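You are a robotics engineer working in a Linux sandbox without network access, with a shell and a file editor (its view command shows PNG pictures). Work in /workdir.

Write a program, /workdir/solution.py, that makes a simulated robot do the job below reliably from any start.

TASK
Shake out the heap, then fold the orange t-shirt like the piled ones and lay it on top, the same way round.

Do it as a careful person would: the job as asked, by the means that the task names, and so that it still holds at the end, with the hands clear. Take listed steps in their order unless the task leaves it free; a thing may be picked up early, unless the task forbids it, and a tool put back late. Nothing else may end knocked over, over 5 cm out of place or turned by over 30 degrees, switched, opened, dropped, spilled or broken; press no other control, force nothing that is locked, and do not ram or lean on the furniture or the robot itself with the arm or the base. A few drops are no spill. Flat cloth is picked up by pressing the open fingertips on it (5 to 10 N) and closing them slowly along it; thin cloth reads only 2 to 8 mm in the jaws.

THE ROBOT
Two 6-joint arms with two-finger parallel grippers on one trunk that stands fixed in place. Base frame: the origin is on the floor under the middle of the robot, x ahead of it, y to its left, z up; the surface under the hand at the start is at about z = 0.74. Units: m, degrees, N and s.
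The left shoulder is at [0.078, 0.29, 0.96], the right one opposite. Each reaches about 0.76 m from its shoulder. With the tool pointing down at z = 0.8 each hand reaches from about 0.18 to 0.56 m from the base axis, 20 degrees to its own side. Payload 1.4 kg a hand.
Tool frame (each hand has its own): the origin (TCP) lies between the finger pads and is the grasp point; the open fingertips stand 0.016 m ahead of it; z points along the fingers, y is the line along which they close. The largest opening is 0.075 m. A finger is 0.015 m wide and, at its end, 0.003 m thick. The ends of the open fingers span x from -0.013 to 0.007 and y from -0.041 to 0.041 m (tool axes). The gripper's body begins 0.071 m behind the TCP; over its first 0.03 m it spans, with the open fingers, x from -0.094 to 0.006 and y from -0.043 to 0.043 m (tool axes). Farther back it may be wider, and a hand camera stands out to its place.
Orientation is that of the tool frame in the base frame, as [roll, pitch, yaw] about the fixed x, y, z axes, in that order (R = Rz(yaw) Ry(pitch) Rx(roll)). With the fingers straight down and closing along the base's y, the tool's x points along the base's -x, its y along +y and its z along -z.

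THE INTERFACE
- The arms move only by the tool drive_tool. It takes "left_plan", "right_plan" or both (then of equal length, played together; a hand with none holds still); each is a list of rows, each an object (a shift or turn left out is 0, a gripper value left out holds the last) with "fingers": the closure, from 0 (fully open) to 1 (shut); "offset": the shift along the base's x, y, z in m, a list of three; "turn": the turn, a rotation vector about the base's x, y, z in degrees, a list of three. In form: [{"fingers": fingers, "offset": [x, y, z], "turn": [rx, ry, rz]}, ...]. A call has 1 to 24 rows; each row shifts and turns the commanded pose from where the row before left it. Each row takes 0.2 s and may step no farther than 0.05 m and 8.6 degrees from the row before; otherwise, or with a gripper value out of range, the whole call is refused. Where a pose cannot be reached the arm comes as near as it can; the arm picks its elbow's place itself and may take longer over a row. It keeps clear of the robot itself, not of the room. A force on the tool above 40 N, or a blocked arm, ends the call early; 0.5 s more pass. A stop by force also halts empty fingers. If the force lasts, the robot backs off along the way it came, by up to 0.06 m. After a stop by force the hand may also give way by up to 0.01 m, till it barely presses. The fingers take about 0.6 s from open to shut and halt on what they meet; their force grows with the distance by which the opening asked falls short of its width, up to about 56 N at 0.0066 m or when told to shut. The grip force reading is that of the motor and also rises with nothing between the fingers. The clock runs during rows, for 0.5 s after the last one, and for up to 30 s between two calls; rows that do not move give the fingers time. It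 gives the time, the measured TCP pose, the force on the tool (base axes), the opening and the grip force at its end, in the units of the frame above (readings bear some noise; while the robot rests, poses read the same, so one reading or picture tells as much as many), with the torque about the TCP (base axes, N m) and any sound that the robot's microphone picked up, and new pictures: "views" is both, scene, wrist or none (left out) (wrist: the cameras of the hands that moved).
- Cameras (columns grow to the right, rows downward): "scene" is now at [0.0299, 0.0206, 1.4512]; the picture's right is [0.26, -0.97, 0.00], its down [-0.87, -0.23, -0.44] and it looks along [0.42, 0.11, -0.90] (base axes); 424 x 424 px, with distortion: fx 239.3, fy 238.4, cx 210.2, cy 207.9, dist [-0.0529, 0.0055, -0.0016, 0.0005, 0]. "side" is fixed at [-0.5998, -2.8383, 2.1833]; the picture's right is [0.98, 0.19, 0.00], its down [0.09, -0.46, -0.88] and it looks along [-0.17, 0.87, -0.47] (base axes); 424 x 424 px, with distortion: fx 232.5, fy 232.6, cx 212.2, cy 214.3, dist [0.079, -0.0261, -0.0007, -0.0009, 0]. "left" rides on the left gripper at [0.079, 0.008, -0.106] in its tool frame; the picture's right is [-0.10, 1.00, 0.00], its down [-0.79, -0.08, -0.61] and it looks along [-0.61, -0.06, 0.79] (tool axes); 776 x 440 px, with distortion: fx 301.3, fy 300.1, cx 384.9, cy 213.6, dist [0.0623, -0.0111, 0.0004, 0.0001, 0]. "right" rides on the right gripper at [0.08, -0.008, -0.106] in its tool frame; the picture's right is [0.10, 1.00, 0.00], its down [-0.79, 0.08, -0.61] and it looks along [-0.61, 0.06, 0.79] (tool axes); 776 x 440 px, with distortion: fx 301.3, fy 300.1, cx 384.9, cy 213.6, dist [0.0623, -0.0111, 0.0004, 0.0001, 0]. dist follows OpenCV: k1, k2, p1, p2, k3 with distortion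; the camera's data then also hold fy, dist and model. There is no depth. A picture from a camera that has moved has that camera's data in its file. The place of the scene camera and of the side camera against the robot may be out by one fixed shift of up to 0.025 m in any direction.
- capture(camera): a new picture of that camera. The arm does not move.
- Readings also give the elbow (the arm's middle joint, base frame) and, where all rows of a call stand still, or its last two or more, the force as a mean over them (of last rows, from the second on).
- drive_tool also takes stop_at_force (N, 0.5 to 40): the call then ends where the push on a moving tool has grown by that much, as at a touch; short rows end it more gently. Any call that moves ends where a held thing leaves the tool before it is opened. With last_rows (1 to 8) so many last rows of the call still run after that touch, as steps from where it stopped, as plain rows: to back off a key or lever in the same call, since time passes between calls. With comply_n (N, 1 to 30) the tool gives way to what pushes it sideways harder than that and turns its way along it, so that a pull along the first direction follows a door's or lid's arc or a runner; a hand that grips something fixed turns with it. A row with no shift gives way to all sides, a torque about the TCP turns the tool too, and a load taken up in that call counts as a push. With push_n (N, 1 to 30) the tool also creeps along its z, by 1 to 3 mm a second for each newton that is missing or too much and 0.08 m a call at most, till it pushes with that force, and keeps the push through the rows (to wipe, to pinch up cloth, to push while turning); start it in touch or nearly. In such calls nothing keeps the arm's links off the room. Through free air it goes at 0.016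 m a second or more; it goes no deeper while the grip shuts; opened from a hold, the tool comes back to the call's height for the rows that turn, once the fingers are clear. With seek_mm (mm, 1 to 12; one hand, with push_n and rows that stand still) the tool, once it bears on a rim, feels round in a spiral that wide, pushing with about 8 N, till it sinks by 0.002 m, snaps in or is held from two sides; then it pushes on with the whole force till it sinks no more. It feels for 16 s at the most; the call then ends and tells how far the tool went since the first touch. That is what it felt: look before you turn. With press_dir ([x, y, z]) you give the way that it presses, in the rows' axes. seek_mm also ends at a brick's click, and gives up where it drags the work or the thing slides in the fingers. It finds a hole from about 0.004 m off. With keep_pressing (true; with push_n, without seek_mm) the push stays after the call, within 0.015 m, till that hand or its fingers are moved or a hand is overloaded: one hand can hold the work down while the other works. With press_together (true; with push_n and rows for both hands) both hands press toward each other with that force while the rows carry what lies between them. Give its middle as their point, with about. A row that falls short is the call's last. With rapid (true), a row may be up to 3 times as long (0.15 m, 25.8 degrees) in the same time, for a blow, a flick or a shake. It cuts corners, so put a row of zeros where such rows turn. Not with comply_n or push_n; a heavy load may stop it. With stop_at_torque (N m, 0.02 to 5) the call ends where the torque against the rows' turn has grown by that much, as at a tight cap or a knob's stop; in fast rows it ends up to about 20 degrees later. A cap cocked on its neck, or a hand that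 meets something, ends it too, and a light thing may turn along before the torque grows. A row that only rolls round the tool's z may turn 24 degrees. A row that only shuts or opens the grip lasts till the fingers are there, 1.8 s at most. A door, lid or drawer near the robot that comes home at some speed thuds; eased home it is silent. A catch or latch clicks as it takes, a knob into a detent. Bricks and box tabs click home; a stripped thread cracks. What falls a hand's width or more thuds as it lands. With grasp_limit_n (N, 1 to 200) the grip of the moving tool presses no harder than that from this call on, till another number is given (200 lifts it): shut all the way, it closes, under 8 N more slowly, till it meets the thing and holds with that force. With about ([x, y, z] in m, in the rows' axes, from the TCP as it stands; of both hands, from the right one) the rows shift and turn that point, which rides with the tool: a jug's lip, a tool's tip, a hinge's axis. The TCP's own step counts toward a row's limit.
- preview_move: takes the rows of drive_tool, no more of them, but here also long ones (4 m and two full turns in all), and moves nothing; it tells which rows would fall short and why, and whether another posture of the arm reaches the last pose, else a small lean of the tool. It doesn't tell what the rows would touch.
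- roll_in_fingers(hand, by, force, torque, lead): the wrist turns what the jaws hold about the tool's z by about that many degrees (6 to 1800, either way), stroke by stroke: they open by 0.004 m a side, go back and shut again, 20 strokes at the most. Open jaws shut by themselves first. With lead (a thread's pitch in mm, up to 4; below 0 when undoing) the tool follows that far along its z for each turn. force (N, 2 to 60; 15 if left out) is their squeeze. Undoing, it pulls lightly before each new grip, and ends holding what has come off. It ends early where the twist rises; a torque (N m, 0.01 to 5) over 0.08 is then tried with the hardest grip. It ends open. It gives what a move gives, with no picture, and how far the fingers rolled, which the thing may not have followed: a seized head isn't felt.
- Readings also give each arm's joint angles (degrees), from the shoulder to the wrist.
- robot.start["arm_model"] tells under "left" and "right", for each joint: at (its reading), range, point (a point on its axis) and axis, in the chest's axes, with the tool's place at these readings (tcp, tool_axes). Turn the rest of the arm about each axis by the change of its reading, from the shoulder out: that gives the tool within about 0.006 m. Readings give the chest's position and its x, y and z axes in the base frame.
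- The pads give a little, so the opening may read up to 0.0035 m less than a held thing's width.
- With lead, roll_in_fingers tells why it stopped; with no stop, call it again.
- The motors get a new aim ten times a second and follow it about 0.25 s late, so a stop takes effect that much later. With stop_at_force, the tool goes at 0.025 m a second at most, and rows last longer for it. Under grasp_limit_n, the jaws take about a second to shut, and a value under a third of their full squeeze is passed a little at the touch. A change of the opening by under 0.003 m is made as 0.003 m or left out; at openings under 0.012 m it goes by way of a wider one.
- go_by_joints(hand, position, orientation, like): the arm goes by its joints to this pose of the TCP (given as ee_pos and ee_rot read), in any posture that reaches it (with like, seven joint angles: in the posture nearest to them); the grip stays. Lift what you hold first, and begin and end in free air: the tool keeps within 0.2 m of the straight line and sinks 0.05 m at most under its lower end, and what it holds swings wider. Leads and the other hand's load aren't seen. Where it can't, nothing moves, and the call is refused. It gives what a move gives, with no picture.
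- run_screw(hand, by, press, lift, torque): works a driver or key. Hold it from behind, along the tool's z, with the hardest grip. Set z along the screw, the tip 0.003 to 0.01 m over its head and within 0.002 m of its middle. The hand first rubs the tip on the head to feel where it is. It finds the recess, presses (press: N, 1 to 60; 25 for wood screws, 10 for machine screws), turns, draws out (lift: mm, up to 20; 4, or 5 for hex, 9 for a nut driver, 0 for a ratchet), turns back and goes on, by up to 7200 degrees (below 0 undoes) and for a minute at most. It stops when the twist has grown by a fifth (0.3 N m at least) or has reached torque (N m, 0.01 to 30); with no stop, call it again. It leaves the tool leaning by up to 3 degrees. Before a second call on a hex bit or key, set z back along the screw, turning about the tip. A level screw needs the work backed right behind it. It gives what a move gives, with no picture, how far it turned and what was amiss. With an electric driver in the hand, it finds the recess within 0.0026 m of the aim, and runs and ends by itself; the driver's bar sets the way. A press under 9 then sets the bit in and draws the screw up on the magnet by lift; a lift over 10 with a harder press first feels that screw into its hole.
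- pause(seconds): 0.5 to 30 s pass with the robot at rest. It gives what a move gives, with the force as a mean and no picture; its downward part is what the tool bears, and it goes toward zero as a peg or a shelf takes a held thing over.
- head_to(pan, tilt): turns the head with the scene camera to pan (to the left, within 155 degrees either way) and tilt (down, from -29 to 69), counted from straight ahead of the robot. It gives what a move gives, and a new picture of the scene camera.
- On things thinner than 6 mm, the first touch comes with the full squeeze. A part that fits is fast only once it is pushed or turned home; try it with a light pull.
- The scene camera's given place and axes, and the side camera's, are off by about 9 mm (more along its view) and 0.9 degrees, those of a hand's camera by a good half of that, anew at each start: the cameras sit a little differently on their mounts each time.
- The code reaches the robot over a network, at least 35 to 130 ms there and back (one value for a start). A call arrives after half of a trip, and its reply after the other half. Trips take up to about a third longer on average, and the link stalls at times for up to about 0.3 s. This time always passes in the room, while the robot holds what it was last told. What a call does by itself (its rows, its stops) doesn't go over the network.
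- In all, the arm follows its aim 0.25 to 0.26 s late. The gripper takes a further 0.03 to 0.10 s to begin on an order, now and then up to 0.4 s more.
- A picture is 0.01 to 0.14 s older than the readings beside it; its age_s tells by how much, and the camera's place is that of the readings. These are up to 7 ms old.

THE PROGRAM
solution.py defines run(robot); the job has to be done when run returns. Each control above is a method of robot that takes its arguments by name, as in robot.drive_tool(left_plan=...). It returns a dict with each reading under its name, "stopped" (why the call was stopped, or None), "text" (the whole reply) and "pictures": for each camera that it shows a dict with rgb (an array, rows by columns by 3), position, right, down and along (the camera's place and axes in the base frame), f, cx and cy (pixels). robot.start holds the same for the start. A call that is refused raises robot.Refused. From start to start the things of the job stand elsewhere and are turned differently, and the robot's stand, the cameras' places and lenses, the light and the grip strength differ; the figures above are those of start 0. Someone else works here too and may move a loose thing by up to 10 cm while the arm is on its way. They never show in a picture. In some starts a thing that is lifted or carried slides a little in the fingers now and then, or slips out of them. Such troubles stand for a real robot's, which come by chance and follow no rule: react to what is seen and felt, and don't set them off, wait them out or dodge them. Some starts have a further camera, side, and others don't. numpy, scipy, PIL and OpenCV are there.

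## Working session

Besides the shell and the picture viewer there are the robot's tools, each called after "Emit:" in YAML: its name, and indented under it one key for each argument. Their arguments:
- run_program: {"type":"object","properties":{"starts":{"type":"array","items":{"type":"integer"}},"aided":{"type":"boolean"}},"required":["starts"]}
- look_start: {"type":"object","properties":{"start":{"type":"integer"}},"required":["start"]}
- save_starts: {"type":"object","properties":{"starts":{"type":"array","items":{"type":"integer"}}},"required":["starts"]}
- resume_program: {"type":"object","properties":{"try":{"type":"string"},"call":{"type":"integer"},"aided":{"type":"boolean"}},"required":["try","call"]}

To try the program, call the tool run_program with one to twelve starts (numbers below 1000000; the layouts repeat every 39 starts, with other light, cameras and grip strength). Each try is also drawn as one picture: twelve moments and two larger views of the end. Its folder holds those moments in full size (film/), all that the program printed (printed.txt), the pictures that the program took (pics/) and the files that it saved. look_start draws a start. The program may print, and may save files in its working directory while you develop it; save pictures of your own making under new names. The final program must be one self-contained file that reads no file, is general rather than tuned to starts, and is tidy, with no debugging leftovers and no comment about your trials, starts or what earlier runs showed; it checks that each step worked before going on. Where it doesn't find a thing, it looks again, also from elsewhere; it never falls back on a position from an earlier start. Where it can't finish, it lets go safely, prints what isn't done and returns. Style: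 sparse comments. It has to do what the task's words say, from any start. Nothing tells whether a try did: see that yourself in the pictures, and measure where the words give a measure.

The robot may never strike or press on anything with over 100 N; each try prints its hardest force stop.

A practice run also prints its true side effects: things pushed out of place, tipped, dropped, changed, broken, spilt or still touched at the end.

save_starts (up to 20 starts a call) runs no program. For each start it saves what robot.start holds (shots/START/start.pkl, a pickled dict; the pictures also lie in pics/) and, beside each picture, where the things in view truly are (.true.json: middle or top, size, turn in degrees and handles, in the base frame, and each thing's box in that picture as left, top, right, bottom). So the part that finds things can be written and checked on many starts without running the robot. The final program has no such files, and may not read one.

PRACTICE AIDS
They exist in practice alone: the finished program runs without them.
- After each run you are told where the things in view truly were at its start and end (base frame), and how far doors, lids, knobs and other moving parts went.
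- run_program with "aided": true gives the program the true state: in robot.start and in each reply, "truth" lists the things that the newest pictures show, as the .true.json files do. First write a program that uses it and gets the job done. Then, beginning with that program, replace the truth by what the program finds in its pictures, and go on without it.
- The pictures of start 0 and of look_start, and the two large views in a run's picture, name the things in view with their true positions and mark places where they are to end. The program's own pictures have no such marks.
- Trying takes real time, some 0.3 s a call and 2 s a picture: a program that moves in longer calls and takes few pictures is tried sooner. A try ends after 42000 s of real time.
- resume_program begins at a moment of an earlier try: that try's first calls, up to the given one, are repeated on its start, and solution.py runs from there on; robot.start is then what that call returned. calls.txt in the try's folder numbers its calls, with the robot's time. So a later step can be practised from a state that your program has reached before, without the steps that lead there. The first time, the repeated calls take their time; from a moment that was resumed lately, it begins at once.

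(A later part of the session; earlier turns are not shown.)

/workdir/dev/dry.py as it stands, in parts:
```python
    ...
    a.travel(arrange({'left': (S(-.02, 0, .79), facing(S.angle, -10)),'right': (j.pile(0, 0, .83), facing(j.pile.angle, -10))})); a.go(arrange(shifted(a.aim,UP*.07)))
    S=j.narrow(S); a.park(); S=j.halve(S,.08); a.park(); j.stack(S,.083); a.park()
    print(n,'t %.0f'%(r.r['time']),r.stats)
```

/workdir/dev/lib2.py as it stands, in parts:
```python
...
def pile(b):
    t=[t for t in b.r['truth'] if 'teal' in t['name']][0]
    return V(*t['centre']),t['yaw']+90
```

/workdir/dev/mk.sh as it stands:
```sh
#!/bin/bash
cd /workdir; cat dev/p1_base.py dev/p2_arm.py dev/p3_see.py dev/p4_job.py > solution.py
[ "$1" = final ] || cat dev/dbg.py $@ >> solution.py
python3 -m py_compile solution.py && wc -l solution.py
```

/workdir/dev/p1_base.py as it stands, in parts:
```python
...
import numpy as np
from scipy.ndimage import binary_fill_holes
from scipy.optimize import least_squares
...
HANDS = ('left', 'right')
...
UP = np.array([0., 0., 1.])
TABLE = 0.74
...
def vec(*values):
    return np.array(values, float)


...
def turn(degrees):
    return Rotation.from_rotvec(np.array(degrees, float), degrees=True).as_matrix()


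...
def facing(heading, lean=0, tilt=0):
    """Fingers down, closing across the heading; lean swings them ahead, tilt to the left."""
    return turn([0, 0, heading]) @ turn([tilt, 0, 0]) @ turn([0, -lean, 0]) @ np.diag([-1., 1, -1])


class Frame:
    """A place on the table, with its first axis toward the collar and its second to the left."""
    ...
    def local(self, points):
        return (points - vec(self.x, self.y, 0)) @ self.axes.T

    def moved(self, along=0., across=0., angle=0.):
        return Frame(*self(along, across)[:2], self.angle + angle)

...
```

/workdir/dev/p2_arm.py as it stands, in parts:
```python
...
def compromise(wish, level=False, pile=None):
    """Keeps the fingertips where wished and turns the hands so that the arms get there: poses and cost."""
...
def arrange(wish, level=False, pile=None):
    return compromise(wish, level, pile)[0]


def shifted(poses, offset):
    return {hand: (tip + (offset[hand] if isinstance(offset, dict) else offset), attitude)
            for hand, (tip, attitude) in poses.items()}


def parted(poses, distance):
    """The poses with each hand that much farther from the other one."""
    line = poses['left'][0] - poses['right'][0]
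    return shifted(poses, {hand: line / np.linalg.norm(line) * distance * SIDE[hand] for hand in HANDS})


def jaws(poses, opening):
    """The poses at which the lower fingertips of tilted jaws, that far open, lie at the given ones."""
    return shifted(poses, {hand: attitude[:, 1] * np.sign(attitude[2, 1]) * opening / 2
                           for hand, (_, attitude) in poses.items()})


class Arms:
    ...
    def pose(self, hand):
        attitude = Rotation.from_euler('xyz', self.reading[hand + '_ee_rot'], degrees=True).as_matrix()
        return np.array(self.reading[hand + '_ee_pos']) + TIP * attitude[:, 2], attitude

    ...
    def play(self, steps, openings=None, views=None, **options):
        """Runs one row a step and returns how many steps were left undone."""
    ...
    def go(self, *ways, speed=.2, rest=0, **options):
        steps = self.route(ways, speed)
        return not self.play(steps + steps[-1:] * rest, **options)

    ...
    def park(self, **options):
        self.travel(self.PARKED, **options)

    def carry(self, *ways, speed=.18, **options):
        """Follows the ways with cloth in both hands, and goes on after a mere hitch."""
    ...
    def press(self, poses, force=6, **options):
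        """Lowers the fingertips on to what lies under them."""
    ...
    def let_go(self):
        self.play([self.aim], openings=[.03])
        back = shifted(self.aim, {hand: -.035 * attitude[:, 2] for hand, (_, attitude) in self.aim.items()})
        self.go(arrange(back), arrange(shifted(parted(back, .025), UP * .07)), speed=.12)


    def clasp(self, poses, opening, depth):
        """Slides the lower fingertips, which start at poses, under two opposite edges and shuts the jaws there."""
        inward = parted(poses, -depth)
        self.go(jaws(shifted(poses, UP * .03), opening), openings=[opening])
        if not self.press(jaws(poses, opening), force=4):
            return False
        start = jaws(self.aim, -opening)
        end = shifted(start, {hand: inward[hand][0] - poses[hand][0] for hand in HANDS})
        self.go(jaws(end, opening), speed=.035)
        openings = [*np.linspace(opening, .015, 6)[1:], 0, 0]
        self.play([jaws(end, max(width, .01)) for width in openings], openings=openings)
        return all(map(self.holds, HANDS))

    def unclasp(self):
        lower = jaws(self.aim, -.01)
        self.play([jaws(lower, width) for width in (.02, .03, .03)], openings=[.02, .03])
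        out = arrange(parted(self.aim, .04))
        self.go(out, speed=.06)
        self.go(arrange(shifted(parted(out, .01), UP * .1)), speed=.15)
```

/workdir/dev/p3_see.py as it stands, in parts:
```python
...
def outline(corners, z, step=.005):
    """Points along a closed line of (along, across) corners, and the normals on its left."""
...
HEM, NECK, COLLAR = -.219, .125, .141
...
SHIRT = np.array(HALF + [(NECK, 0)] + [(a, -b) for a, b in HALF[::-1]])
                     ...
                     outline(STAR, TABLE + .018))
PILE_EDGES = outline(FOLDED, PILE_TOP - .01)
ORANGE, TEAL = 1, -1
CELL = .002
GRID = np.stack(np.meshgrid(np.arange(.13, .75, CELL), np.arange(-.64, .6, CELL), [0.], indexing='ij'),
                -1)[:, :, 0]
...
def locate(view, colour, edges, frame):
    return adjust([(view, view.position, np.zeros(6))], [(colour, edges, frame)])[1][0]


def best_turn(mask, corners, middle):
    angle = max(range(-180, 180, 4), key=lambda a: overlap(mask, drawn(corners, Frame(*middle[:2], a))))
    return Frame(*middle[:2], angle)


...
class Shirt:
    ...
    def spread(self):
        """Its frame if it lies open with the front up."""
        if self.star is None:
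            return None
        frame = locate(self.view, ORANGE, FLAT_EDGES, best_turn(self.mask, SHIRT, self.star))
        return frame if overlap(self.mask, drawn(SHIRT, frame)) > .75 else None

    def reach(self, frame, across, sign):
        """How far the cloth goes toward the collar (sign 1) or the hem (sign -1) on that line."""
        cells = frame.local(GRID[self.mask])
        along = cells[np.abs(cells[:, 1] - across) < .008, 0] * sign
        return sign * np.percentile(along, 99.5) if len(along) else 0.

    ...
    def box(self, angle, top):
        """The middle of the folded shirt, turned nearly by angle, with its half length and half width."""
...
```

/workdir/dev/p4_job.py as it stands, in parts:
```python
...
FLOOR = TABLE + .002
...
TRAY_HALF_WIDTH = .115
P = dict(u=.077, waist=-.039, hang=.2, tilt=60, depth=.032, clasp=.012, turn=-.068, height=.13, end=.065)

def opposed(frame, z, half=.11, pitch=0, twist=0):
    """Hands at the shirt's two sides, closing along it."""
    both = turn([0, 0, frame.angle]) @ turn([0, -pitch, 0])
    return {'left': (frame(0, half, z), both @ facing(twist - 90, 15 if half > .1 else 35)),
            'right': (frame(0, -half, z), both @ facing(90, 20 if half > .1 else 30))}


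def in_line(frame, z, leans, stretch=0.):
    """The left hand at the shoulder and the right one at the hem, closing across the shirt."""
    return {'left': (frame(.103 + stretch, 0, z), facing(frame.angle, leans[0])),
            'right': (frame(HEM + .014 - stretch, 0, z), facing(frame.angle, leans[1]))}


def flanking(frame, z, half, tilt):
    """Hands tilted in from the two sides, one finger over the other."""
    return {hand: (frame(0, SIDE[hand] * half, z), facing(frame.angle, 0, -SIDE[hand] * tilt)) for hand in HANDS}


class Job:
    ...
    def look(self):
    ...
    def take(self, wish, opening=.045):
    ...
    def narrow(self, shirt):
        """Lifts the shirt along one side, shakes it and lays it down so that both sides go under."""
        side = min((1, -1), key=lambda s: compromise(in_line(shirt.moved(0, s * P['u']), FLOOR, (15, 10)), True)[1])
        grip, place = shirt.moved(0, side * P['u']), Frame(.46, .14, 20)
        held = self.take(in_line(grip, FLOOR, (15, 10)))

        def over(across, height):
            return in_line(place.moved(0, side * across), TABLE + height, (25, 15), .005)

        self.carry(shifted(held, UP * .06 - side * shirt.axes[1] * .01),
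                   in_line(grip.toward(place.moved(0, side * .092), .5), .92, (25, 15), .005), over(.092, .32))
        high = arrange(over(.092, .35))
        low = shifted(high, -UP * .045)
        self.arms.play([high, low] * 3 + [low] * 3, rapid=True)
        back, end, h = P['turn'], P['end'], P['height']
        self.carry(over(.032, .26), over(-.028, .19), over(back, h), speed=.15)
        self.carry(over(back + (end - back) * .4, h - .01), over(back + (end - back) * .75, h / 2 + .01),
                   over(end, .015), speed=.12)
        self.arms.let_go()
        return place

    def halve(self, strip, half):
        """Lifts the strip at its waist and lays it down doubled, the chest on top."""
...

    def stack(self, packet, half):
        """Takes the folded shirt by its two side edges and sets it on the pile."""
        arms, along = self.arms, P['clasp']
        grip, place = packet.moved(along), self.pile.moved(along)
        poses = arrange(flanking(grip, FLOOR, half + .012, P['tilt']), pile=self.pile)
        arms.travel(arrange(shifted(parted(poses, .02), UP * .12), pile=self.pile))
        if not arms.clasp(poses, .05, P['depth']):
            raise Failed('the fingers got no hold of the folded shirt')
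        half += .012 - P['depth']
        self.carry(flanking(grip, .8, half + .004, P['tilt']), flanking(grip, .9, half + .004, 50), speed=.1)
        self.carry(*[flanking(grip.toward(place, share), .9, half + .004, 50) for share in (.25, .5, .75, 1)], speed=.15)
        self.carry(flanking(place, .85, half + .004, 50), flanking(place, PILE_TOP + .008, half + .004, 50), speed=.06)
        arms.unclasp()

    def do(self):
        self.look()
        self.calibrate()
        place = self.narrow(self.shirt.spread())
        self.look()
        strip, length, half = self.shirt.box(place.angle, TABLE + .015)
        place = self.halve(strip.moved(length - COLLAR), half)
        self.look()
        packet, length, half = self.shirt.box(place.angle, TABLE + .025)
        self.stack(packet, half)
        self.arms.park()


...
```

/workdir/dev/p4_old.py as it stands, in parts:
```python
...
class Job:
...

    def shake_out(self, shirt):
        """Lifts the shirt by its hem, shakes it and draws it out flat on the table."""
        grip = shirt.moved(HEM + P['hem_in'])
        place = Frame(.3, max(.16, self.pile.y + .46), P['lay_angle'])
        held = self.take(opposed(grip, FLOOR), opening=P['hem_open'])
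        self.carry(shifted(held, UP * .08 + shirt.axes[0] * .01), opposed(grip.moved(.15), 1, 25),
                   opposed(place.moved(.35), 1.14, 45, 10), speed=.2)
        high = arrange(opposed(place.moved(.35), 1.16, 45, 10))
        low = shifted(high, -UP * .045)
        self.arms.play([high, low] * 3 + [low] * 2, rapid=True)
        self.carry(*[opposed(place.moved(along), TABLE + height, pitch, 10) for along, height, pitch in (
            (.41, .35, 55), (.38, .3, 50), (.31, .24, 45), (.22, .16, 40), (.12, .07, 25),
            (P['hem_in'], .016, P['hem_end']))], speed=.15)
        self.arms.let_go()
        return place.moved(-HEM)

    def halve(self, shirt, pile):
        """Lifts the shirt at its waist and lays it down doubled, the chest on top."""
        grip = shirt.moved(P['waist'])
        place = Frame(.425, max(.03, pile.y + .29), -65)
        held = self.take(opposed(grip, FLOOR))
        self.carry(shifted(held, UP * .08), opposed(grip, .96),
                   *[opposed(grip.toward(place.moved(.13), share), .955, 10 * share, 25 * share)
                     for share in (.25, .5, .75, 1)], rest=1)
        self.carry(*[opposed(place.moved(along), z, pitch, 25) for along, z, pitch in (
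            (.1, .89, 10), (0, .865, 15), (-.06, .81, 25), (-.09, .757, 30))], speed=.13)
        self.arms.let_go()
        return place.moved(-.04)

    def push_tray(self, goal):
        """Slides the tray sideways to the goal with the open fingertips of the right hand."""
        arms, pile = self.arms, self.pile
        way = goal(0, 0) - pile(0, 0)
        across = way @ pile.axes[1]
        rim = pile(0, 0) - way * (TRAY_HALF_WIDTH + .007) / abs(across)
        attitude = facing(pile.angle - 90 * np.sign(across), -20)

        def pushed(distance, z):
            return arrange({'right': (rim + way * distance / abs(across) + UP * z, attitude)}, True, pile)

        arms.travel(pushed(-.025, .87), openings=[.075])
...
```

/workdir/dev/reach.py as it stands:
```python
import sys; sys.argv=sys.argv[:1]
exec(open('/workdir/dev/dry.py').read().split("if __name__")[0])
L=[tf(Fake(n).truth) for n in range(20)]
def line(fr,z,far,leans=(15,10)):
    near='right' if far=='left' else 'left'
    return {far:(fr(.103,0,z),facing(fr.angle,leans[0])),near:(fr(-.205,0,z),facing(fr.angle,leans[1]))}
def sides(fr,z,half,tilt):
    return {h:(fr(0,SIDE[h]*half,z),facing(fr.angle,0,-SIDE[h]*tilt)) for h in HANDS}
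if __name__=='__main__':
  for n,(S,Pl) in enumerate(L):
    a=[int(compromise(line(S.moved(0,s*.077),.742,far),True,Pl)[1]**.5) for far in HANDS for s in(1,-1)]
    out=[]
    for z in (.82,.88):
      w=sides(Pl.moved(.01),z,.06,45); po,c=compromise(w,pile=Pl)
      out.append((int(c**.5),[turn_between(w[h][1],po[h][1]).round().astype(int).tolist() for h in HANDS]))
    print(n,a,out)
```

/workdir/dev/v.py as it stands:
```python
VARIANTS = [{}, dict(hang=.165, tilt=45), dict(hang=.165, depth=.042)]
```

View /workdir/m.png

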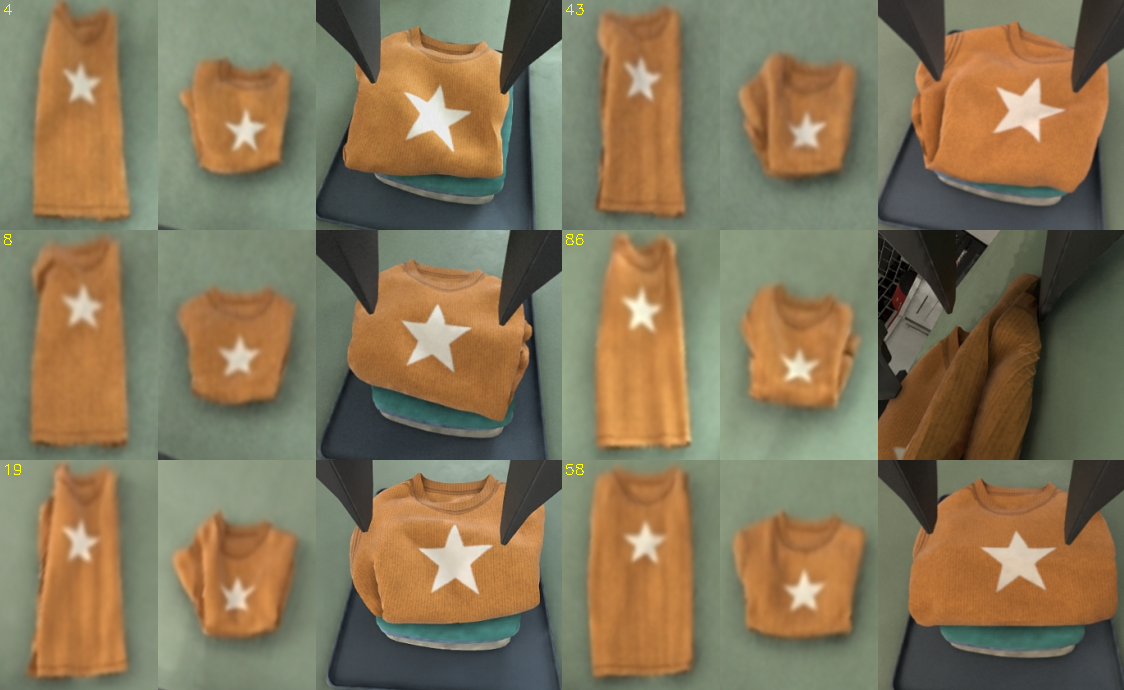

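```bash
cd /workdir; grep -A9 "stack>travel" runs/021_start86/log.txt | grep -v "  T c" | cut -c1-200; grep -A22 "stack>travel" runs/021_start58/log.txt | grep -v "  T c" | cut -c1-200; for r in 007 008 009; do d=$(ls -d runs/${r}_* | head -1); grep -n "^def " $d/solution.py | tail -4 | tr '\n' ' '; echo; done; python3 - <<'E'
import glob,cv2,numpy as np
rows=[]
for d in sorted(glob.glob('runs/008_*'))+sorted(glob.glob('runs/009_*')):
    fs=sorted(glob.glob(f'{d}/pics/*_scene.png'))
    r=[cv2.resize(cv2.imread(f)[40:320,70:350],(200,200)) for f in fs[-6:]]
    while len(r)<6: r.append(r[0]*0)
    r=np.ascontiguousarray(np.hstack(r)); cv2.putText(r,d[5:],(2,14),0,.5,(0,255,255),1); rows.append(r)
cv2.imwrite('m.png',np.vstack(rows))
E
```

```text
027 stack>travel                 t=66/289 | l [0.473 0.248 0.863] e[-2  3  1] F[-4 -1  1] g0.0299 | r [0.545 0.027 0.866] e[-1  1  4] F[1 0 1] g0.0306
028 stack>clasp                  t=67/291 | l [0.49  0.213 0.798] e[4 1 7] F[-1  1  2] g0.0500 | r [0.539 0.057 0.802] e[2 0 9] F[6 1 0] g0.0504
029 stack>clasp>press            t=69/300 | l [0.485 0.216 0.759] e[ 5  0 15] F[-4  0  6] g0.0497 | r [0.534 0.054 0.767] e[ 3  3 31] F[-10  -5   7] g0.0500
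030 stack>clasp                  t=71/315 | l [0.496 0.201 0.761] e[ 4 25 17] F[-1  0  0] g0.0500 | r [0.545 0.068 0.768] e[ 27 -23  32] F[6 1 0] g0.0504
   !! ['stopped in row 7 (left hand): the force on the tool passed its limit at 40 N (the readings are from after the stop); the commanded pose is now the measured one']
031 stack>clasp                  t=72/323 | l [0.497 0.195 0.756] e[ 8  6 26] F[1 0 0] g0.0331 | r [0.539 0.075 0.761] e[18 -5 42] F[-2 -1  0] g0.0356
   !! ['stopped in row 2 (right hand): the force on the tool passed its limit at 40 N (the readings are from after the stop); the commanded pose is now the measured one']
027 stack>travel                 t=66/294 | l [0.443 0.265 0.864] e[-2  2  2] F[-3 -1  1] g0.0297 | r [0.536 0.023 0.867] e[2 0 5] F[-4  0  1] g0.0297
028 stack>clasp                  t=67/295 | l [0.461 0.228 0.796] e[4 1 6] F[0 0 2] g0.0500 | r [0.523 0.056 0.793] e[ 2 -2  4] F[-4 -2  1] g0.0497
029 stack>clasp>press            t=69/299 | l [0.455 0.232 0.758] e[ 3  0 13] F[-2  1  6] g0.0497 | r [0.52  0.052 0.757] e[ 5  3 23] F[-8 -4  5] g0.0497
030 stack>clasp                  t=71/308 | l [0.465 0.219 0.758] e[ 2 16 13] F[-5  7  8] g0.0497 | r [0.522 0.066 0.757] e[ 19 -13  23] F[-9 -8  7] g0.0497
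031 stack>clasp                  t=73/326 | l [0.464 0.214 0.746] e[ 7 -2 14] F[-2 -2  5] g0.0059 | r [0.518 0.071 0.743] e[10  6 23] F[4 1 2] g0.0046
032 stack>carry>carry            t=76/354 | l [0.459 0.218 0.892] e[-3  0 -8] F[ 0 -1 -2] g0.0059 | r [0.514 0.069 0.886] e[ -4   1 -14] F[ 6  3 -1] g0.0046
033 stack>carry>carry            t=80/406 | l [ 0.428 -0.257  0.906] e[-4 -1  6] F[-10   8   0] g0.0053 | r [ 0.404 -0.409  0.896] e[ 1  4 -4] F[ 0  1 -1] g0.0046
034 stack>carry>carry            t=83/440 | l [ 0.429 -0.259  0.825] e[-3 -3 13] F[-7  5  4] g0.0053 | r [ 0.405 -0.411  0.819] e[2 2 7] F[ 3 -3  0] g0.0046
035 stack>unclasp                t=84/452 | l [ 0.429 -0.26   0.826] e[-2  0  6] F[-4  4  1] g0.0297 | r [ 0.404 -0.408  0.816] e[ 0 -1 -3] F[ 3 -3 -1] g0.0301
036 stack>unclasp                t=85/468 | l [ 0.435 -0.221  0.809] e[ -3   1 -12] F[ 8 -7 -4] g0.0297 | r [ 0.397 -0.445  0.817] e[ 0  2 -2] F[ 4 -4 -1] g0.0301
037 stack>unclasp                t=87/473 | l [ 0.438 -0.21   0.908] e[ -2   1 -13] F[ 0  0 -2] g0.0297 | r [ 0.396 -0.455  0.913] e[ 1  1 -6] F[ 6 -6  0] g0.0301
038 park>travel                  t=92/475 | l [0.253 0.521 0.959] e[ 3  1 -1] F[4 3 2] g0.0297 | r [ 0.204 -0.582  0.977] e[ 4 -2 -3] F[ 1 -1  0] g0.0301
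039 _run_code>closeup>travel     t=94/477 | r [ 0.365 -0.321  0.923] e[ 5 -1  3] F[2 0 3] g0.0749
13:def facing(head,lean,tilt=0): 16:def at(p,z): return np.array([p[0],p[1],z]) 17:def blend(a,b,s): return a[0]+(b[0]-a[0])*s, rv(rvec(b[1]@a[1].T)*s)@a[1] 117:def run(robot): 
125:def side(b,ang,P): 141:def shoulders(b,ang,P): 153:def hem(b,ang,P): 161:def run(robot): 
124:def V(*a): return np.array(a,float) 125:def side(b,ang,P): 138:def line(b,ang,P,hemhead): 147:def run(robot): 
```

View /workdir/m.png

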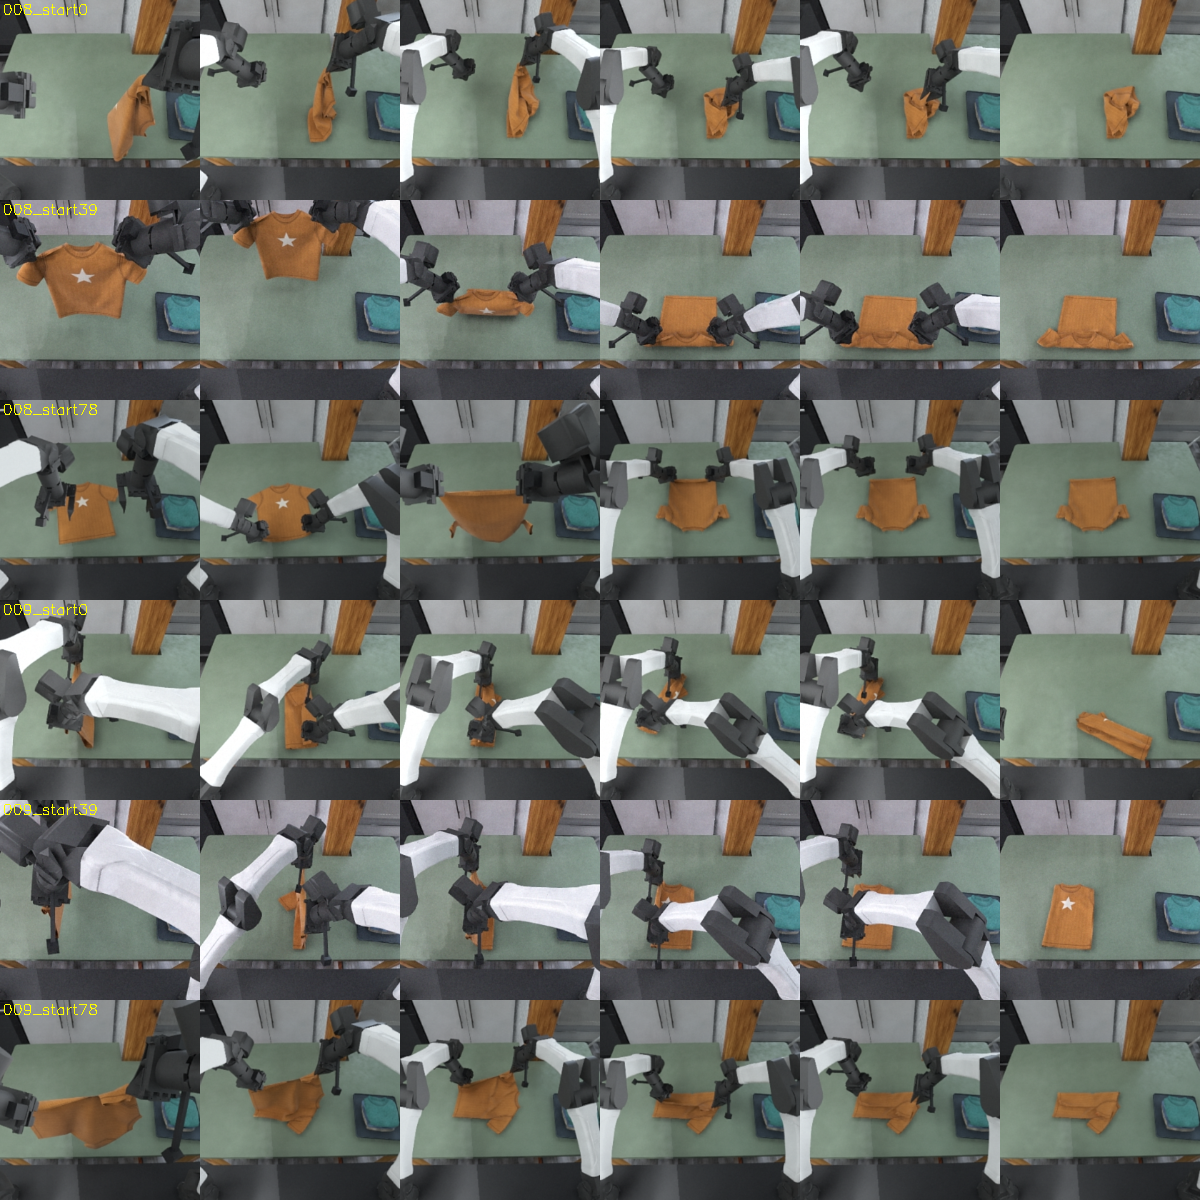

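```bash
cd /workdir; cat > dev/reach3.py <<'E'
__name__='x'
exec(open('/workdir/dev/reach.py').read())
def sidew(G,s,far,t):
    near='right' if far=='left' else 'left'
    a=np.pi*t; R=turn(G.axes[0]*(s*50*t))
    def p(al,r): return G(al,s*(.08+r*np.cos(a)),.742+.02*t+.7*r*np.sin(a))
    return {far:(p(.2,.042),R@facing(G.angle,25)),near:(p(-.035,.11),R@facing(G.angle,0))}
def c(w,level=False): return int(compromise(w,level)[1]**.5)
def ev(G):
    out=[]
    for s in(1,-1):
        out.append(min((max(c(sidew(G,s,far,0),True),c(sidew(G,s,far,1))),far[0]) for far in HANDS))
    out.append((c(opposed(G.moved(-.105),.745,.06),True),'h0'))
    out.append((c(opposed(G.moved(.18),.77,.06,-40)),'h1'))
    out.append((c(flanking(G.moved(.14),.755,.085,55)),'cl'))
    out.append((c(opposed(G.moved(.19),.755,.11,20)),'lay'))
    return out
for y in(.04,.12,.19):
  res=[]
  for A in(-60,-45,-30,-15,0,15,30):
    for x in(.34,.38,.42):
        o=ev(Frame(x,y,A)); res.append((max(o)[0],x,y,A,o))
  for r in sorted(res)[:6]: print(r)
  print()
E
time python3 dev/reach3.py; python3 -c "
exec(open('/workdir/dev/p1_base.py').read()); print((turn([50,0,0])@facing(0)).round(2)[:,2], (turn([0,40,0])@facing(-90,35)).round(2)[:,2])"
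```

```text
(45, 0.38, 0.04, 0, [(45, 'l'), (40, 'r'), (0, 'h0'), (43, 'h1'), (0, 'cl'), (0, 'lay')])
(57, 0.42, 0.04, 0, [(57, 'l'), (57, 'r'), (0, 'h0'), (55, 'h1'), (7, 'cl'), (0, 'lay')])
(61, 0.38, 0.04, 30, [(60, 'l'), (29, 'l'), (18, 'h0'), (61, 'h1'), (24, 'cl'), (9, 'lay')])
(62, 0.38, 0.04, -45, [(62, 'r'), (33, 'r'), (48, 'h0'), (58, 'h1'), (30, 'cl'), (9, 'lay')])
(63, 0.38, 0.04, 15, [(63, 'l'), (43, 'l'), (0, 'h0'), (49, 'h1'), (10, 'cl'), (0, 'lay')])
(75, 0.34, 0.04, -15, [(72, 'l'), (75, 'r'), (35, 'h0'), (34, 'h1'), (5, 'cl'), (0, 'lay')])

(83, 0.38, 0.12, 15, [(83, 'l'), (41, 'l'), (5, 'h0'), (55, 'h1'), (15, 'cl'), (9, 'lay')])
(122, 0.38, 0.12, 30, [(122, 'l'), (30, 'l'), (18, 'h0'), (74, 'h1'), (28, 'cl'), (18, 'lay')])
(124, 0.42, 0.12, 15, [(124, 'l'), (41, 'l'), (0, 'h0'), (68, 'h1'), (20, 'cl'), (18, 'lay')])
(141, 0.34, 0.12, -45, [(141, 'r'), (95, 'r'), (125, 'h0'), (45, 'h1'), (22, 'cl'), (10, 'lay')])
(169, 0.34, 0.12, 30, [(169, 'l'), (41, 'l'), (69, 'h0'), (61, 'h1'), (20, 'cl'), (9, 'lay')])
(170, 0.34, 0.12, 15, [(170, 'l'), (49, 'l'), (39, 'h0'), (46, 'h1'), (5, 'cl'), (0, 'lay')])

(200, 0.34, 0.19, 30, [(200, 'l'), (49, 'l'), (63, 'h0'), (168, 'h1'), (26, 'cl'), (20, 'lay')])
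(217, 0.34, 0.19, -60, [(217, 'r'), (181, 'r'), (204, 'h0'), (39, 'h1'), (30, 'cl'), (25, 'lay')])
(240, 0.38, 0.19, 30, [(214, 'l'), (43, 'l'), (18, 'h0'), (240, 'h1'), (34, 'cl'), (30, 'lay')])
(285, 0.38, 0.19, 15, [(285, 'l'), (55, 'l'), (5, 'h0'), (68, 'h1'), (19, 'cl'), (18, 'lay')])
(286, 0.34, 0.19, -45, [(286, 'r'), (90, 'r'), (150, 'h0'), (38, 'h1'), (22, 'cl'), (14, 'lay')])
(287, 0.38, 0.19, -60, [(287, 'r'), (46, 'r'), (149, 'h0'), (46, 'h1'), (37, 'cl'), (28, 'lay')])

[ 0.    0.77 -0.64] [-0.53 -0.57 -0.63]
real	1m1.474s
user	0m52.475s
sys	0m8.805s
```

```bash
cd /workdir; python3 - <<'E'
import re
s=open('dev/p2_arm.py').read()
a=s.index('    def clasp'); b=s.index('    def unclasp')
s=s[:a]+'''    def clasp(self, poses, opening, depth):
        """Slides the lower fingertips, which start at poses, under two opposite edges and shuts the jaws there."""
        self.go(jaws(shifted(poses, UP * .03), opening), openings=[opening])
        if not self.press(jaws(poses, opening), force=3):
            return False
        start = {hand: (vec(*tip[:2], self.pose(hand)[0][2] - abs(attitude[2, 1]) * opening / 2), attitude)
                 for hand, (tip, attitude) in poses.items()}
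        end = parted(start, -depth)
        self.go(jaws(shifted(start, -UP * .002), opening), jaws(shifted(end, -UP * .002), opening), speed=.04)
        openings = [*np.linspace(opening, .015, 6)[1:], 0, 0]
        self.play([jaws(end, max(width, .01)) for width in openings], openings=openings)
        return all(map(self.holds, HANDS))

'''+s[b:]
open('dev/p2_arm.py','w').write(s)

s=open('dev/p3_see.py').read()
s=s.replace('''PILE_EDGES =''','''BODY_EDGES = [part[np.abs(outline(SHIRT, 0)[0][:, 1]) < .136] for part in outline(SHIRT, TABLE + .004)]
PILE_EDGES =''')
s=s.replace('''    def reach(self''','''    def face_down(self):
        """Its frame, with the first axis toward the hem, if it lies open."""
        middle = GRID[self.mask].mean(0)
        frame = best_turn(self.mask, SHIRT + (.034, 0), middle).moved(.034)
        frame = locate(self.view, ORANGE, BODY_EDGES, frame)
        return Frame(frame.x, frame.y, frame.angle % 360 - 180)

    def cuff(self, frame, side):
        """A place just inside the outer end of a sleeve."""
        cells = frame.local(GRID[distance_transform_edt(self.mask) * CELL > .016])
        return cells[np.argsort(side * cells[:, 1] - .3 * cells[:, 0])[-10:]].mean(0)[:2]

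    def reach(self''')
open('dev/p3_see.py','w').write(s)
s=open('dev/p1_base.py').read().replace('import binary_fill_holes','import binary_fill_holes, distance_transform_edt')
open('dev/p1_base.py','w').write(s)

s=open('dev/p4_job.py').read()
s=s.replace("P = dict(u=.077, waist=-.039, hang=.2, tilt=60, depth=.032, clasp=.012, turn=-.068, height=.13, end=.065)",
"P = dict(u=.075, waist=-.039, hang=.2, tilt=60, depth=.032, clasp=.012, turn=-.078, height=.142, end=.065, taper=.012,\n         classic=0, roll=45, hem_at=.12, hem_to=.045, shoulder=.1, over=.18, pitch=-45)")
s=s.replace('''        def over(across, height):
            return in_line(place.moved(0, side * across), TABLE + height, (25, 15), .005)
''','''        def over(across, height, taper=0):
            poses = in_line(place.moved(0, side * across), TABLE + height, (25, 15), .005)
            return shifted(poses, {'left': (side * place.axes[1] - UP) * taper, 'right': 0})
''').replace("over(back, h), speed=.15)","over(back, h, P['taper']), speed=.15)").replace("h - .01), over(","h - .01, P['taper'] / 2), over(")
s=s.replace('''    def stack(self''','''    def shake_out(self, shirt):
        """Lifts the shirt by its hem, shakes it and lays it face down with the collar toward the robot."""
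        grip, place = shirt.moved(HEM + .028), Frame(.38, max(.02, self.pile.y + .36), 0)
        held = self.take(opposed(grip, FLOOR), opening=.036)
        self.carry(shifted(held, UP * .08 + shirt.axes[0] * .01), opposed(grip.moved(.12), 1, pitch=20),
                   opposed(place.moved(-.06), 1.13, pitch=30), speed=.2)
        high = arrange(opposed(place.moved(-.06), 1.15, pitch=30))
        low = shifted(high, -UP * .045)
        self.arms.play([high, low] * 3 + [low] * 2, rapid=True)
        self.carry(opposed(place.moved(-.14), 1.1, pitch=30), speed=.12)
        self.carry(*[opposed(place.moved(along), TABLE + height, pitch=pitch) for along, height, pitch in (
            (-.125, .32, 30), (-.05, .25, 25), (.06, .15, 15), (.15, .07, 5), (.2, .016, -15))], speed=.15)
        self.arms.let_go()
        return place

    def fold_side(self, back, side, cuff):
        """Lays one side over the back by its sleeve and its hem."""
        ends = [(vec(.197, side * P['hem_at']), vec(.197, side * P['hem_to'])),
                (cuff, vec(cuff[0], side * (.166 - max(abs(cuff[1]), .175))))]

        def over(hands, share):
            rise, roll = np.sin(np.pi * share), turn(back.axes[0] * side * P['roll'] * share)
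            return {hand: (back(*(a + (b - a) * (1 - np.cos(np.pi * share)) / 2),
                                FLOOR + .018 * share + .4 * abs(b - a)[1] * rise), roll @ facing(back.angle, lean))
                    for hand, (a, b), lean in zip(hands, ends, (25, 0))}

        hands = min((HANDS, HANDS[::-1]), key=lambda order: compromise(over(order, 0), True, self.pile)[1])
        held = self.take(over(hands, 0), opening=.04)
        self.carry(shifted(held, UP * .015), *[over(hands, share) for share in (.25, .5, .75, 1)], speed=.1)
        self.arms.let_go()

    def fold_over(self, back, half):
        """Carries the shoulders over on to the hem."""
        grip, half = back.moved(-P['shoulder']), half - .022
        held = self.take(opposed(grip, FLOOR + .003, half))
        half += .003
        radius = (P['shoulder'] + P['over']) / 2
        self.carry(shifted(held, UP * .02), *[
            opposed(grip.moved(radius * (1 - np.cos(np.pi * share))),
                    FLOOR + .025 * share + .8 * radius * np.sin(np.pi * share), half, P['pitch'] * share)
            for share in (.17, .33, .5, .67, .83, 1)], speed=.12)
        self.arms.let_go()
        return back.moved(.13)

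    def stack(self''')
s=s.replace('''        place = self.narrow(self.shirt.spread())
        self.look()
        strip, length, half = self.shirt.box(place.angle, TABLE + .015)
        place = self.halve(strip.moved(length - COLLAR), half)
''','''        if P['classic']:
            self.shake_out(self.shirt.spread())
            self.look()
            back = self.shirt.face_down()
            for side in (-1, 1):
                self.fold_side(back, side, self.shirt.cuff(back, side))
                self.look()
            strip, length, half = self.shirt.box(back.angle, TABLE + .015)
            place = self.fold_over(strip.moved(COLLAR - length), min(half, .085))
        else:
            place = self.narrow(self.shirt.spread())
            self.look()
            strip, length, half = self.shirt.box(place.angle, TABLE + .015)
            place = self.halve(strip.moved(length - COLLAR), half)
''')
open('dev/p4_job.py','w').write(s)

s=open('dev/dry.py').read()
s=s.replace("S=j.narrow(S); a.park(); S=j.halve(S,.08); a.park(); j.stack","S=j.shake_out(S); a.park(); j.fold_side(S,-1,vec(-.035,-.19)); a.park(); j.fold_side(S,1,vec(-.035,.19)); a.park(); S=j.fold_over(S,.08); a.park(); j.stack")
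open('dev/dry.py','w').write(s)
s=open('dev/dbg.py').read()
s=re.sub(r"SPY_VIEWS = .*","SPY_VIEWS = {('fold_', 'carry'): 'both', ('stack', 'carry'): 'both', ('stack', 'clasp'): 'wrist'}",s)
open('dev/dbg.py','w').write(s)
E
python3 dev/dry.py 0 1 5 14 17 19 7
```

```text
0 t 116 {'fold_side:723>take': {'gap': 20}, 'fold_side:724>carry': {'gap': 9}}
1 t 116 {'fold_side:723>take': {'gap': 20}, 'fold_side:724>carry': {'gap': 9}, 'stack:752>unclasp': {'slackl': -8}}
5 t 116 {'fold_side:723>take': {'gap': 20}, 'fold_side:724>carry': {'gap': 9}}
14 t 116 {'fold_side:723>take': {'gap': 20}, 'fold_side:724>carry': {'gap': 9}}
17 t 116 {'fold_side:723>take': {'gap': 20}, 'fold_side:724>carry': {'gap': 9}}
19 t 116 {'fold_side:723>take': {'gap': 21}, 'fold_side:724>carry': {'gap': 13}}
7 t 115 {'fold_side:723>take': {'gap': 20}, 'fold_side:724>carry': {'gap': 9}}
```

```bash
cd /workdir; echo "VARIANTS = [dict(classic=1), dict(classic=1, roll=25, hem_to=.03, shoulder=.108, pitch=-60), {}]" > dev/v.py; dev/mk.sh dev/v.py
```

```text
849 solution.py
```

Emit:
run_program:
  starts: [0,5,53,58,82,86,97,85]
  aided: true

```text
start 0: the program ran to its end; ended at 69 s after 32 calls; force stops 0; side effects: none; picture: runs/022_start0/film.png
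truly, at the start (base frame, m): orange baby t-shirt middle [0.484, 0.076, 0.742], its own corners (two of the hem, then the upper outer ends) [[0.283, 0.18, 0.742], [0.325, -0.085, 0.744], [0.602, -0.117, 0.743], [0.538, 0.296, 0.743]], the middle of its top edge [0.643, 0.1, 0.742], 100% lying open; folded teal t-shirt middle [0.426, -0.403, 0.794], turned -96.0 degrees; folded blue t-shirt middle [0.429, -0.406, 0.774], turned -96.0 degrees; folded cream t-shirt middle [0.426, -0.41, 0.754], turned -97.0 degrees; clothes tray middle [0.428, -0.403, 0.746], turned -96.0 degrees
truly, at the end (base frame, m): orange baby t-shirt middle [0.439, 0.012, 0.744], its own corners (two of the hem, then the upper outer ends) [[0.574, 0.127, 0.755], [0.543, -0.125, 0.754], [0.341, -0.158, 0.741], [0.371, 0.216, 0.745]], the middle of its top edge [0.285, 0.026, 0.742], 90% lying open; folded blue t-shirt middle [0.429, -0.406, 0.774], turned -96.0 degrees; folded teal t-shirt middle [0.426, -0.403, 0.794], turned -96.0 degrees; folded cream t-shirt middle [0.426, -0.41, 0.754], turned -97.0 degrees; clothes tray middle [0.428, -0.403, 0.746], turned -96.0 degrees
FAILED the fingers got no hold of the shirt

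start 5: the program ran to its end; ended at 143 s after 58 calls; force stops 0; side effects: none; picture: runs/022_start5/film.png
truly, at the start (base frame, m): orange baby t-shirt middle [0.421, 0.04, 0.742], its own corners (two of the hem, then the upper outer ends) [[0.236, 0.171, 0.742], [0.241, -0.098, 0.744], [0.512, -0.167, 0.743], [0.504, 0.251, 0.743]], the middle of its top edge [0.581, 0.043, 0.742], 100% lying open; folded teal t-shirt middle [0.394, -0.364, 0.794], turned -112.0 degrees; folded blue t-shirt middle [0.396, -0.371, 0.774], turned -112.0 degrees; folded cream t-shirt middle [0.392, -0.372, 0.754], turned -113.0 degrees; clothes tray middle [0.395, -0.363, 0.746], turned -112.0 degrees
truly, at the end (base frame, m): orange baby t-shirt middle [0.384, -0.362, 0.821], its own corners (two of the hem, then the upper outer ends) [[0.407, -0.344, 0.813], [0.368, -0.404, 0.812], [0.436, -0.348, 0.827], [0.433, -0.311, 0.806]], the middle of its top edge [0.465, -0.366, 0.806], 28% lying open; folded teal t-shirt middle [0.395, -0.359, 0.794], turned -112.0 degrees; folded blue t-shirt middle [0.397, -0.366, 0.774], turned -111.0 degrees; folded cream t-shirt middle [0.393, -0.368, 0.754], turned -112.0 degrees; clothes tray middle [0.395, -0.363, 0.746], turned -112.0 degrees
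 box (0.464 0.055 -7.1) 0.324 x 0.225
 box (0.470 0.030 3.7) 0.325 x 0.152
 box (0.606 0.041 9.7) 0.191 x 0.145
END c [-9. -7.] top 0.843 neck [68. 20.]

start 53: the program ran to its end; ended at 68 s after 32 calls; force stops 0; side effects: none; picture: runs/022_start53/film.png
truly, at the start (base frame, m): orange baby t-shirt middle [0.467, 0.064, 0.742], its own corners (two of the hem, then the upper outer ends) [[0.28, 0.192, 0.742], [0.289, -0.077, 0.744], [0.561, -0.142, 0.743], [0.547, 0.276, 0.743]], the middle of its top edge [0.627, 0.07, 0.742], 100% lying open; folded teal t-shirt middle [0.372, -0.405, 0.794], turned -64.0 degrees; folded blue t-shirt middle [0.374, -0.4, 0.774], turned -64.0 degrees; folded cream t-shirt middle [0.373, -0.403, 0.754], turned -65.0 degrees; clothes tray middle [0.373, -0.404, 0.746], turned -64.0 degrees
truly, at the end (base frame, m): orange baby t-shirt middle [0.415, -0.001, 0.745], its own corners (two of the hem, then the upper outer ends) [[0.568, 0.112, 0.758], [0.503, -0.129, 0.756], [0.292, -0.148, 0.745], [0.35, 0.199, 0.747]], the middle of its top edge [0.263, 0.009, 0.742], 86% lying open; folded blue t-shirt middle [0.374, -0.4, 0.774], turned -64.0 degrees; folded teal t-shirt middle [0.372, -0.405, 0.794], turned -64.0 degrees; folded cream t-shirt middle [0.373, -0.403, 0.754], turned -65.0 degrees; clothes tray middle [0.373, -0.404, 0.746], turned -64.0 degrees; cake tray middle [0.545, -0.375, 0.576], turned -90.0 degrees
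FAILED the fingers got no hold of the shirt

start 58: the program ran to its end; ended at 71 s after 32 calls; force stops 0; side effects: none; picture: runs/022_start58/film.png
truly, at the start (base frame, m): orange baby t-shirt middle [0.42, 0.123, 0.742], its own corners (two of the hem, then the upper outer ends) [[0.221, 0.229, 0.742], [0.26, -0.037, 0.744], [0.538, -0.071, 0.743], [0.477, 0.342, 0.743]], the middle of its top edge [0.58, 0.146, 0.742], 100% lying open; folded teal t-shirt middle [0.409, -0.33, 0.794], turned -102.0 degrees; folded blue t-shirt middle [0.412, -0.337, 0.774], turned -101.0 degrees; folded cream t-shirt middle [0.409, -0.34, 0.754], turned -102.0 degrees; clothes tray middle [0.41, -0.329, 0.746], turned -102.0 degrees
truly, at the end (base frame, m): orange baby t-shirt middle [0.397, 0.012, 0.744], its own corners (two of the hem, then the upper outer ends) [[0.56, 0.107, 0.75], [0.478, -0.136, 0.758], [0.26, -0.146, 0.741], [0.367, 0.228, 0.745]], the middle of its top edge [0.246, 0.051, 0.742], 93% lying open; folded blue t-shirt middle [0.412, -0.337, 0.774], turned -101.0 degrees; folded teal t-shirt middle [0.409, -0.33, 0.794], turned -102.0 degrees; folded cream t-shirt middle [0.409, -0.34, 0.754], turned -102.0 degrees; clothes tray middle [0.41, -0.329, 0.746], turned -102.0 degrees
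FAILED the fingers got no hold of the shirt

start 82: the program ran to its end; ended at 110 s after 41 calls; force stops 0; side effects: none; picture: runs/022_start82/film.png
truly, at the start (base frame, m): orange baby t-shirt middle [0.443, 0.145, 0.742], its own corners (two of the hem, then the upper outer ends) [[0.223, 0.199, 0.742], [0.327, -0.049, 0.744], [0.604, -0.015, 0.743], [0.444, 0.371, 0.743]], the middle of its top edge [0.592, 0.206, 0.742], 100% lying open; folded teal t-shirt middle [0.42, -0.256, 0.794], turned -77.0 degrees; folded blue t-shirt middle [0.424, -0.249, 0.774], turned -77.0 degrees; folded cream t-shirt middle [0.422, -0.252, 0.754], turned -78.0 degrees; clothes tray middle [0.421, -0.255, 0.746], turned -77.0 degrees; pizza box right side middle [0.434, 0.202, 0.571], turned to 0.0 degrees (shut 90.0, open 0.0)
truly, at the end (base frame, m): orange baby t-shirt middle [0.42, -0.251, 0.817], its own corners (two of the hem, then the upper outer ends) [[0.427, -0.179, 0.81], [0.485, -0.272, 0.816], [0.456, -0.221, 0.812], [0.458, -0.193, 0.806]], the middle of its top edge [0.52, -0.26, 0.8], 34% lying open
truly, parts that move: pizza box right side turns from 90 (shut) to 0 (open) degrees: 0 at the start, 0 to 0 on the way, 0 at the end
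 box (0.416 0.119 22.2) 0.327 x 0.159
 box (0.390 0.196 13.4) 0.194 x 0.186

start 86: the program ran to its end; ended at 103 s after 41 calls; force stops 0; side effects: none; picture: runs/022_start86/film.png
truly, at the start (base frame, m): orange baby t-shirt middle [0.479, 0.204, 0.742], its own corners (two of the hem, then the upper outer ends) [[0.283, 0.315, 0.742], [0.315, 0.048, 0.744], [0.592, 0.007, 0.743], [0.541, 0.422, 0.743]], the middle of its top edge [0.639, 0.223, 0.742], 100% lying open; folded teal t-shirt middle [0.404, -0.201, 0.794], turned -96.0 degrees; folded blue t-shirt middle [0.407, -0.205, 0.774], turned -96.0 degrees; folded cream t-shirt middle [0.404, -0.208, 0.754], turned -97.0 degrees; clothes tray middle [0.405, -0.201, 0.746], turned -96.0 degrees
truly, at the end (base frame, m): orange baby t-shirt middle [0.399, -0.205, 0.815], its own corners (two of the hem, then the upper outer ends) [[0.414, -0.114, 0.791], [0.437, -0.258, 0.815], [0.448, -0.2, 0.814], [0.456, -0.148, 0.805]], the middle of its top edge [0.496, -0.237, 0.802], 37% lying open
 box (0.424 0.122 19.0) 0.327 x 0.147
 box (0.399 0.202 13.4) 0.187 x 0.187

start 97: the program ran to its end; ended at 97 s after 41 calls; force stops 0; side effects: none; picture: runs/022_start97/film.png
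truly, at the start (base frame, m): orange baby t-shirt middle [0.42, 0.123, 0.742], its own corners (two of the hem, then the upper outer ends) [[0.221, 0.229, 0.742], [0.26, -0.037, 0.744], [0.538, -0.071, 0.743], [0.477, 0.342, 0.743]], the middle of its top edge [0.58, 0.146, 0.742], 100% lying open; folded teal t-shirt middle [0.409, -0.33, 0.794], turned -102.0 degrees; folded blue t-shirt middle [0.412, -0.337, 0.774], turned -101.0 degrees; folded cream t-shirt middle [0.409, -0.34, 0.754], turned -102.0 degrees; clothes tray middle [0.41, -0.329, 0.746], turned -102.0 degrees
truly, at the end (base frame, m): orange baby t-shirt middle [0.422, -0.316, 0.814], its own corners (two of the hem, then the upper outer ends) [[0.465, -0.272, 0.809], [0.423, -0.422, 0.813], [0.465, -0.36, 0.805], [0.503, -0.27, 0.795]], the middle of its top edge [0.514, -0.33, 0.786], 36% lying open; folded teal t-shirt middle [0.409, -0.33, 0.794], turned -102.0 degrees; folded blue t-shirt middle [0.412, -0.337, 0.774], turned -101.0 degrees; folded cream t-shirt middle [0.409, -0.34, 0.754], turned -102.0 degrees; clothes tray middle [0.41, -0.329, 0.746], turned -102.0 degrees
 box (0.414 0.119 20.7) 0.327 x 0.163
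 box (0.395 0.198 23.6) 0.201 x 0.192
END c [10. 16.] top 0.848 neck [103.  22.]

start 85: the program ran to its end; ended at 101 s after 41 calls; force stops 0; side effects: none; picture: runs/022_start85/film.png
truly, at the start (base frame, m): orange baby t-shirt middle [0.445, 0.087, 0.742], its own corners (two of the hem, then the upper outer ends) [[0.227, 0.146, 0.742], [0.325, -0.104, 0.744], [0.603, -0.075, 0.743], [0.45, 0.314, 0.743]], the middle of its top edge [0.595, 0.146, 0.742], 100% lying open; folded teal t-shirt middle [0.385, -0.342, 0.794], turned -74.0 degrees; folded blue t-shirt middle [0.389, -0.335, 0.774], turned -74.0 degrees; folded cream t-shirt middle [0.387, -0.339, 0.754], turned -75.0 degrees; clothes tray middle [0.386, -0.341, 0.746], turned -75.0 degrees
truly, at the end (base frame, m): orange baby t-shirt middle [0.387, -0.325, 0.816], its own corners (two of the hem, then the upper outer ends) [[0.398, -0.273, 0.809], [0.455, -0.405, 0.807], [0.449, -0.356, 0.805], [0.446, -0.292, 0.805]], the middle of its top edge [0.474, -0.297, 0.795], 34% lying open; folded teal t-shirt middle [0.385, -0.342, 0.794], turned -74.0 degrees; folded blue t-shirt middle [0.389, -0.335, 0.774], turned -74.0 degrees; folded cream t-shirt middle [0.387, -0.339, 0.754], turned -75.0 degrees; clothes tray middle [0.386, -0.341, 0.746], turned -75.0 degrees
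 box (0.406 0.131 20.0) 0.331 x 0.161
 box (0.390 0.202 16.0) 0.188 x 0.184
END c [ 7. 16.] top 0.843 neck [98. 19.]
```

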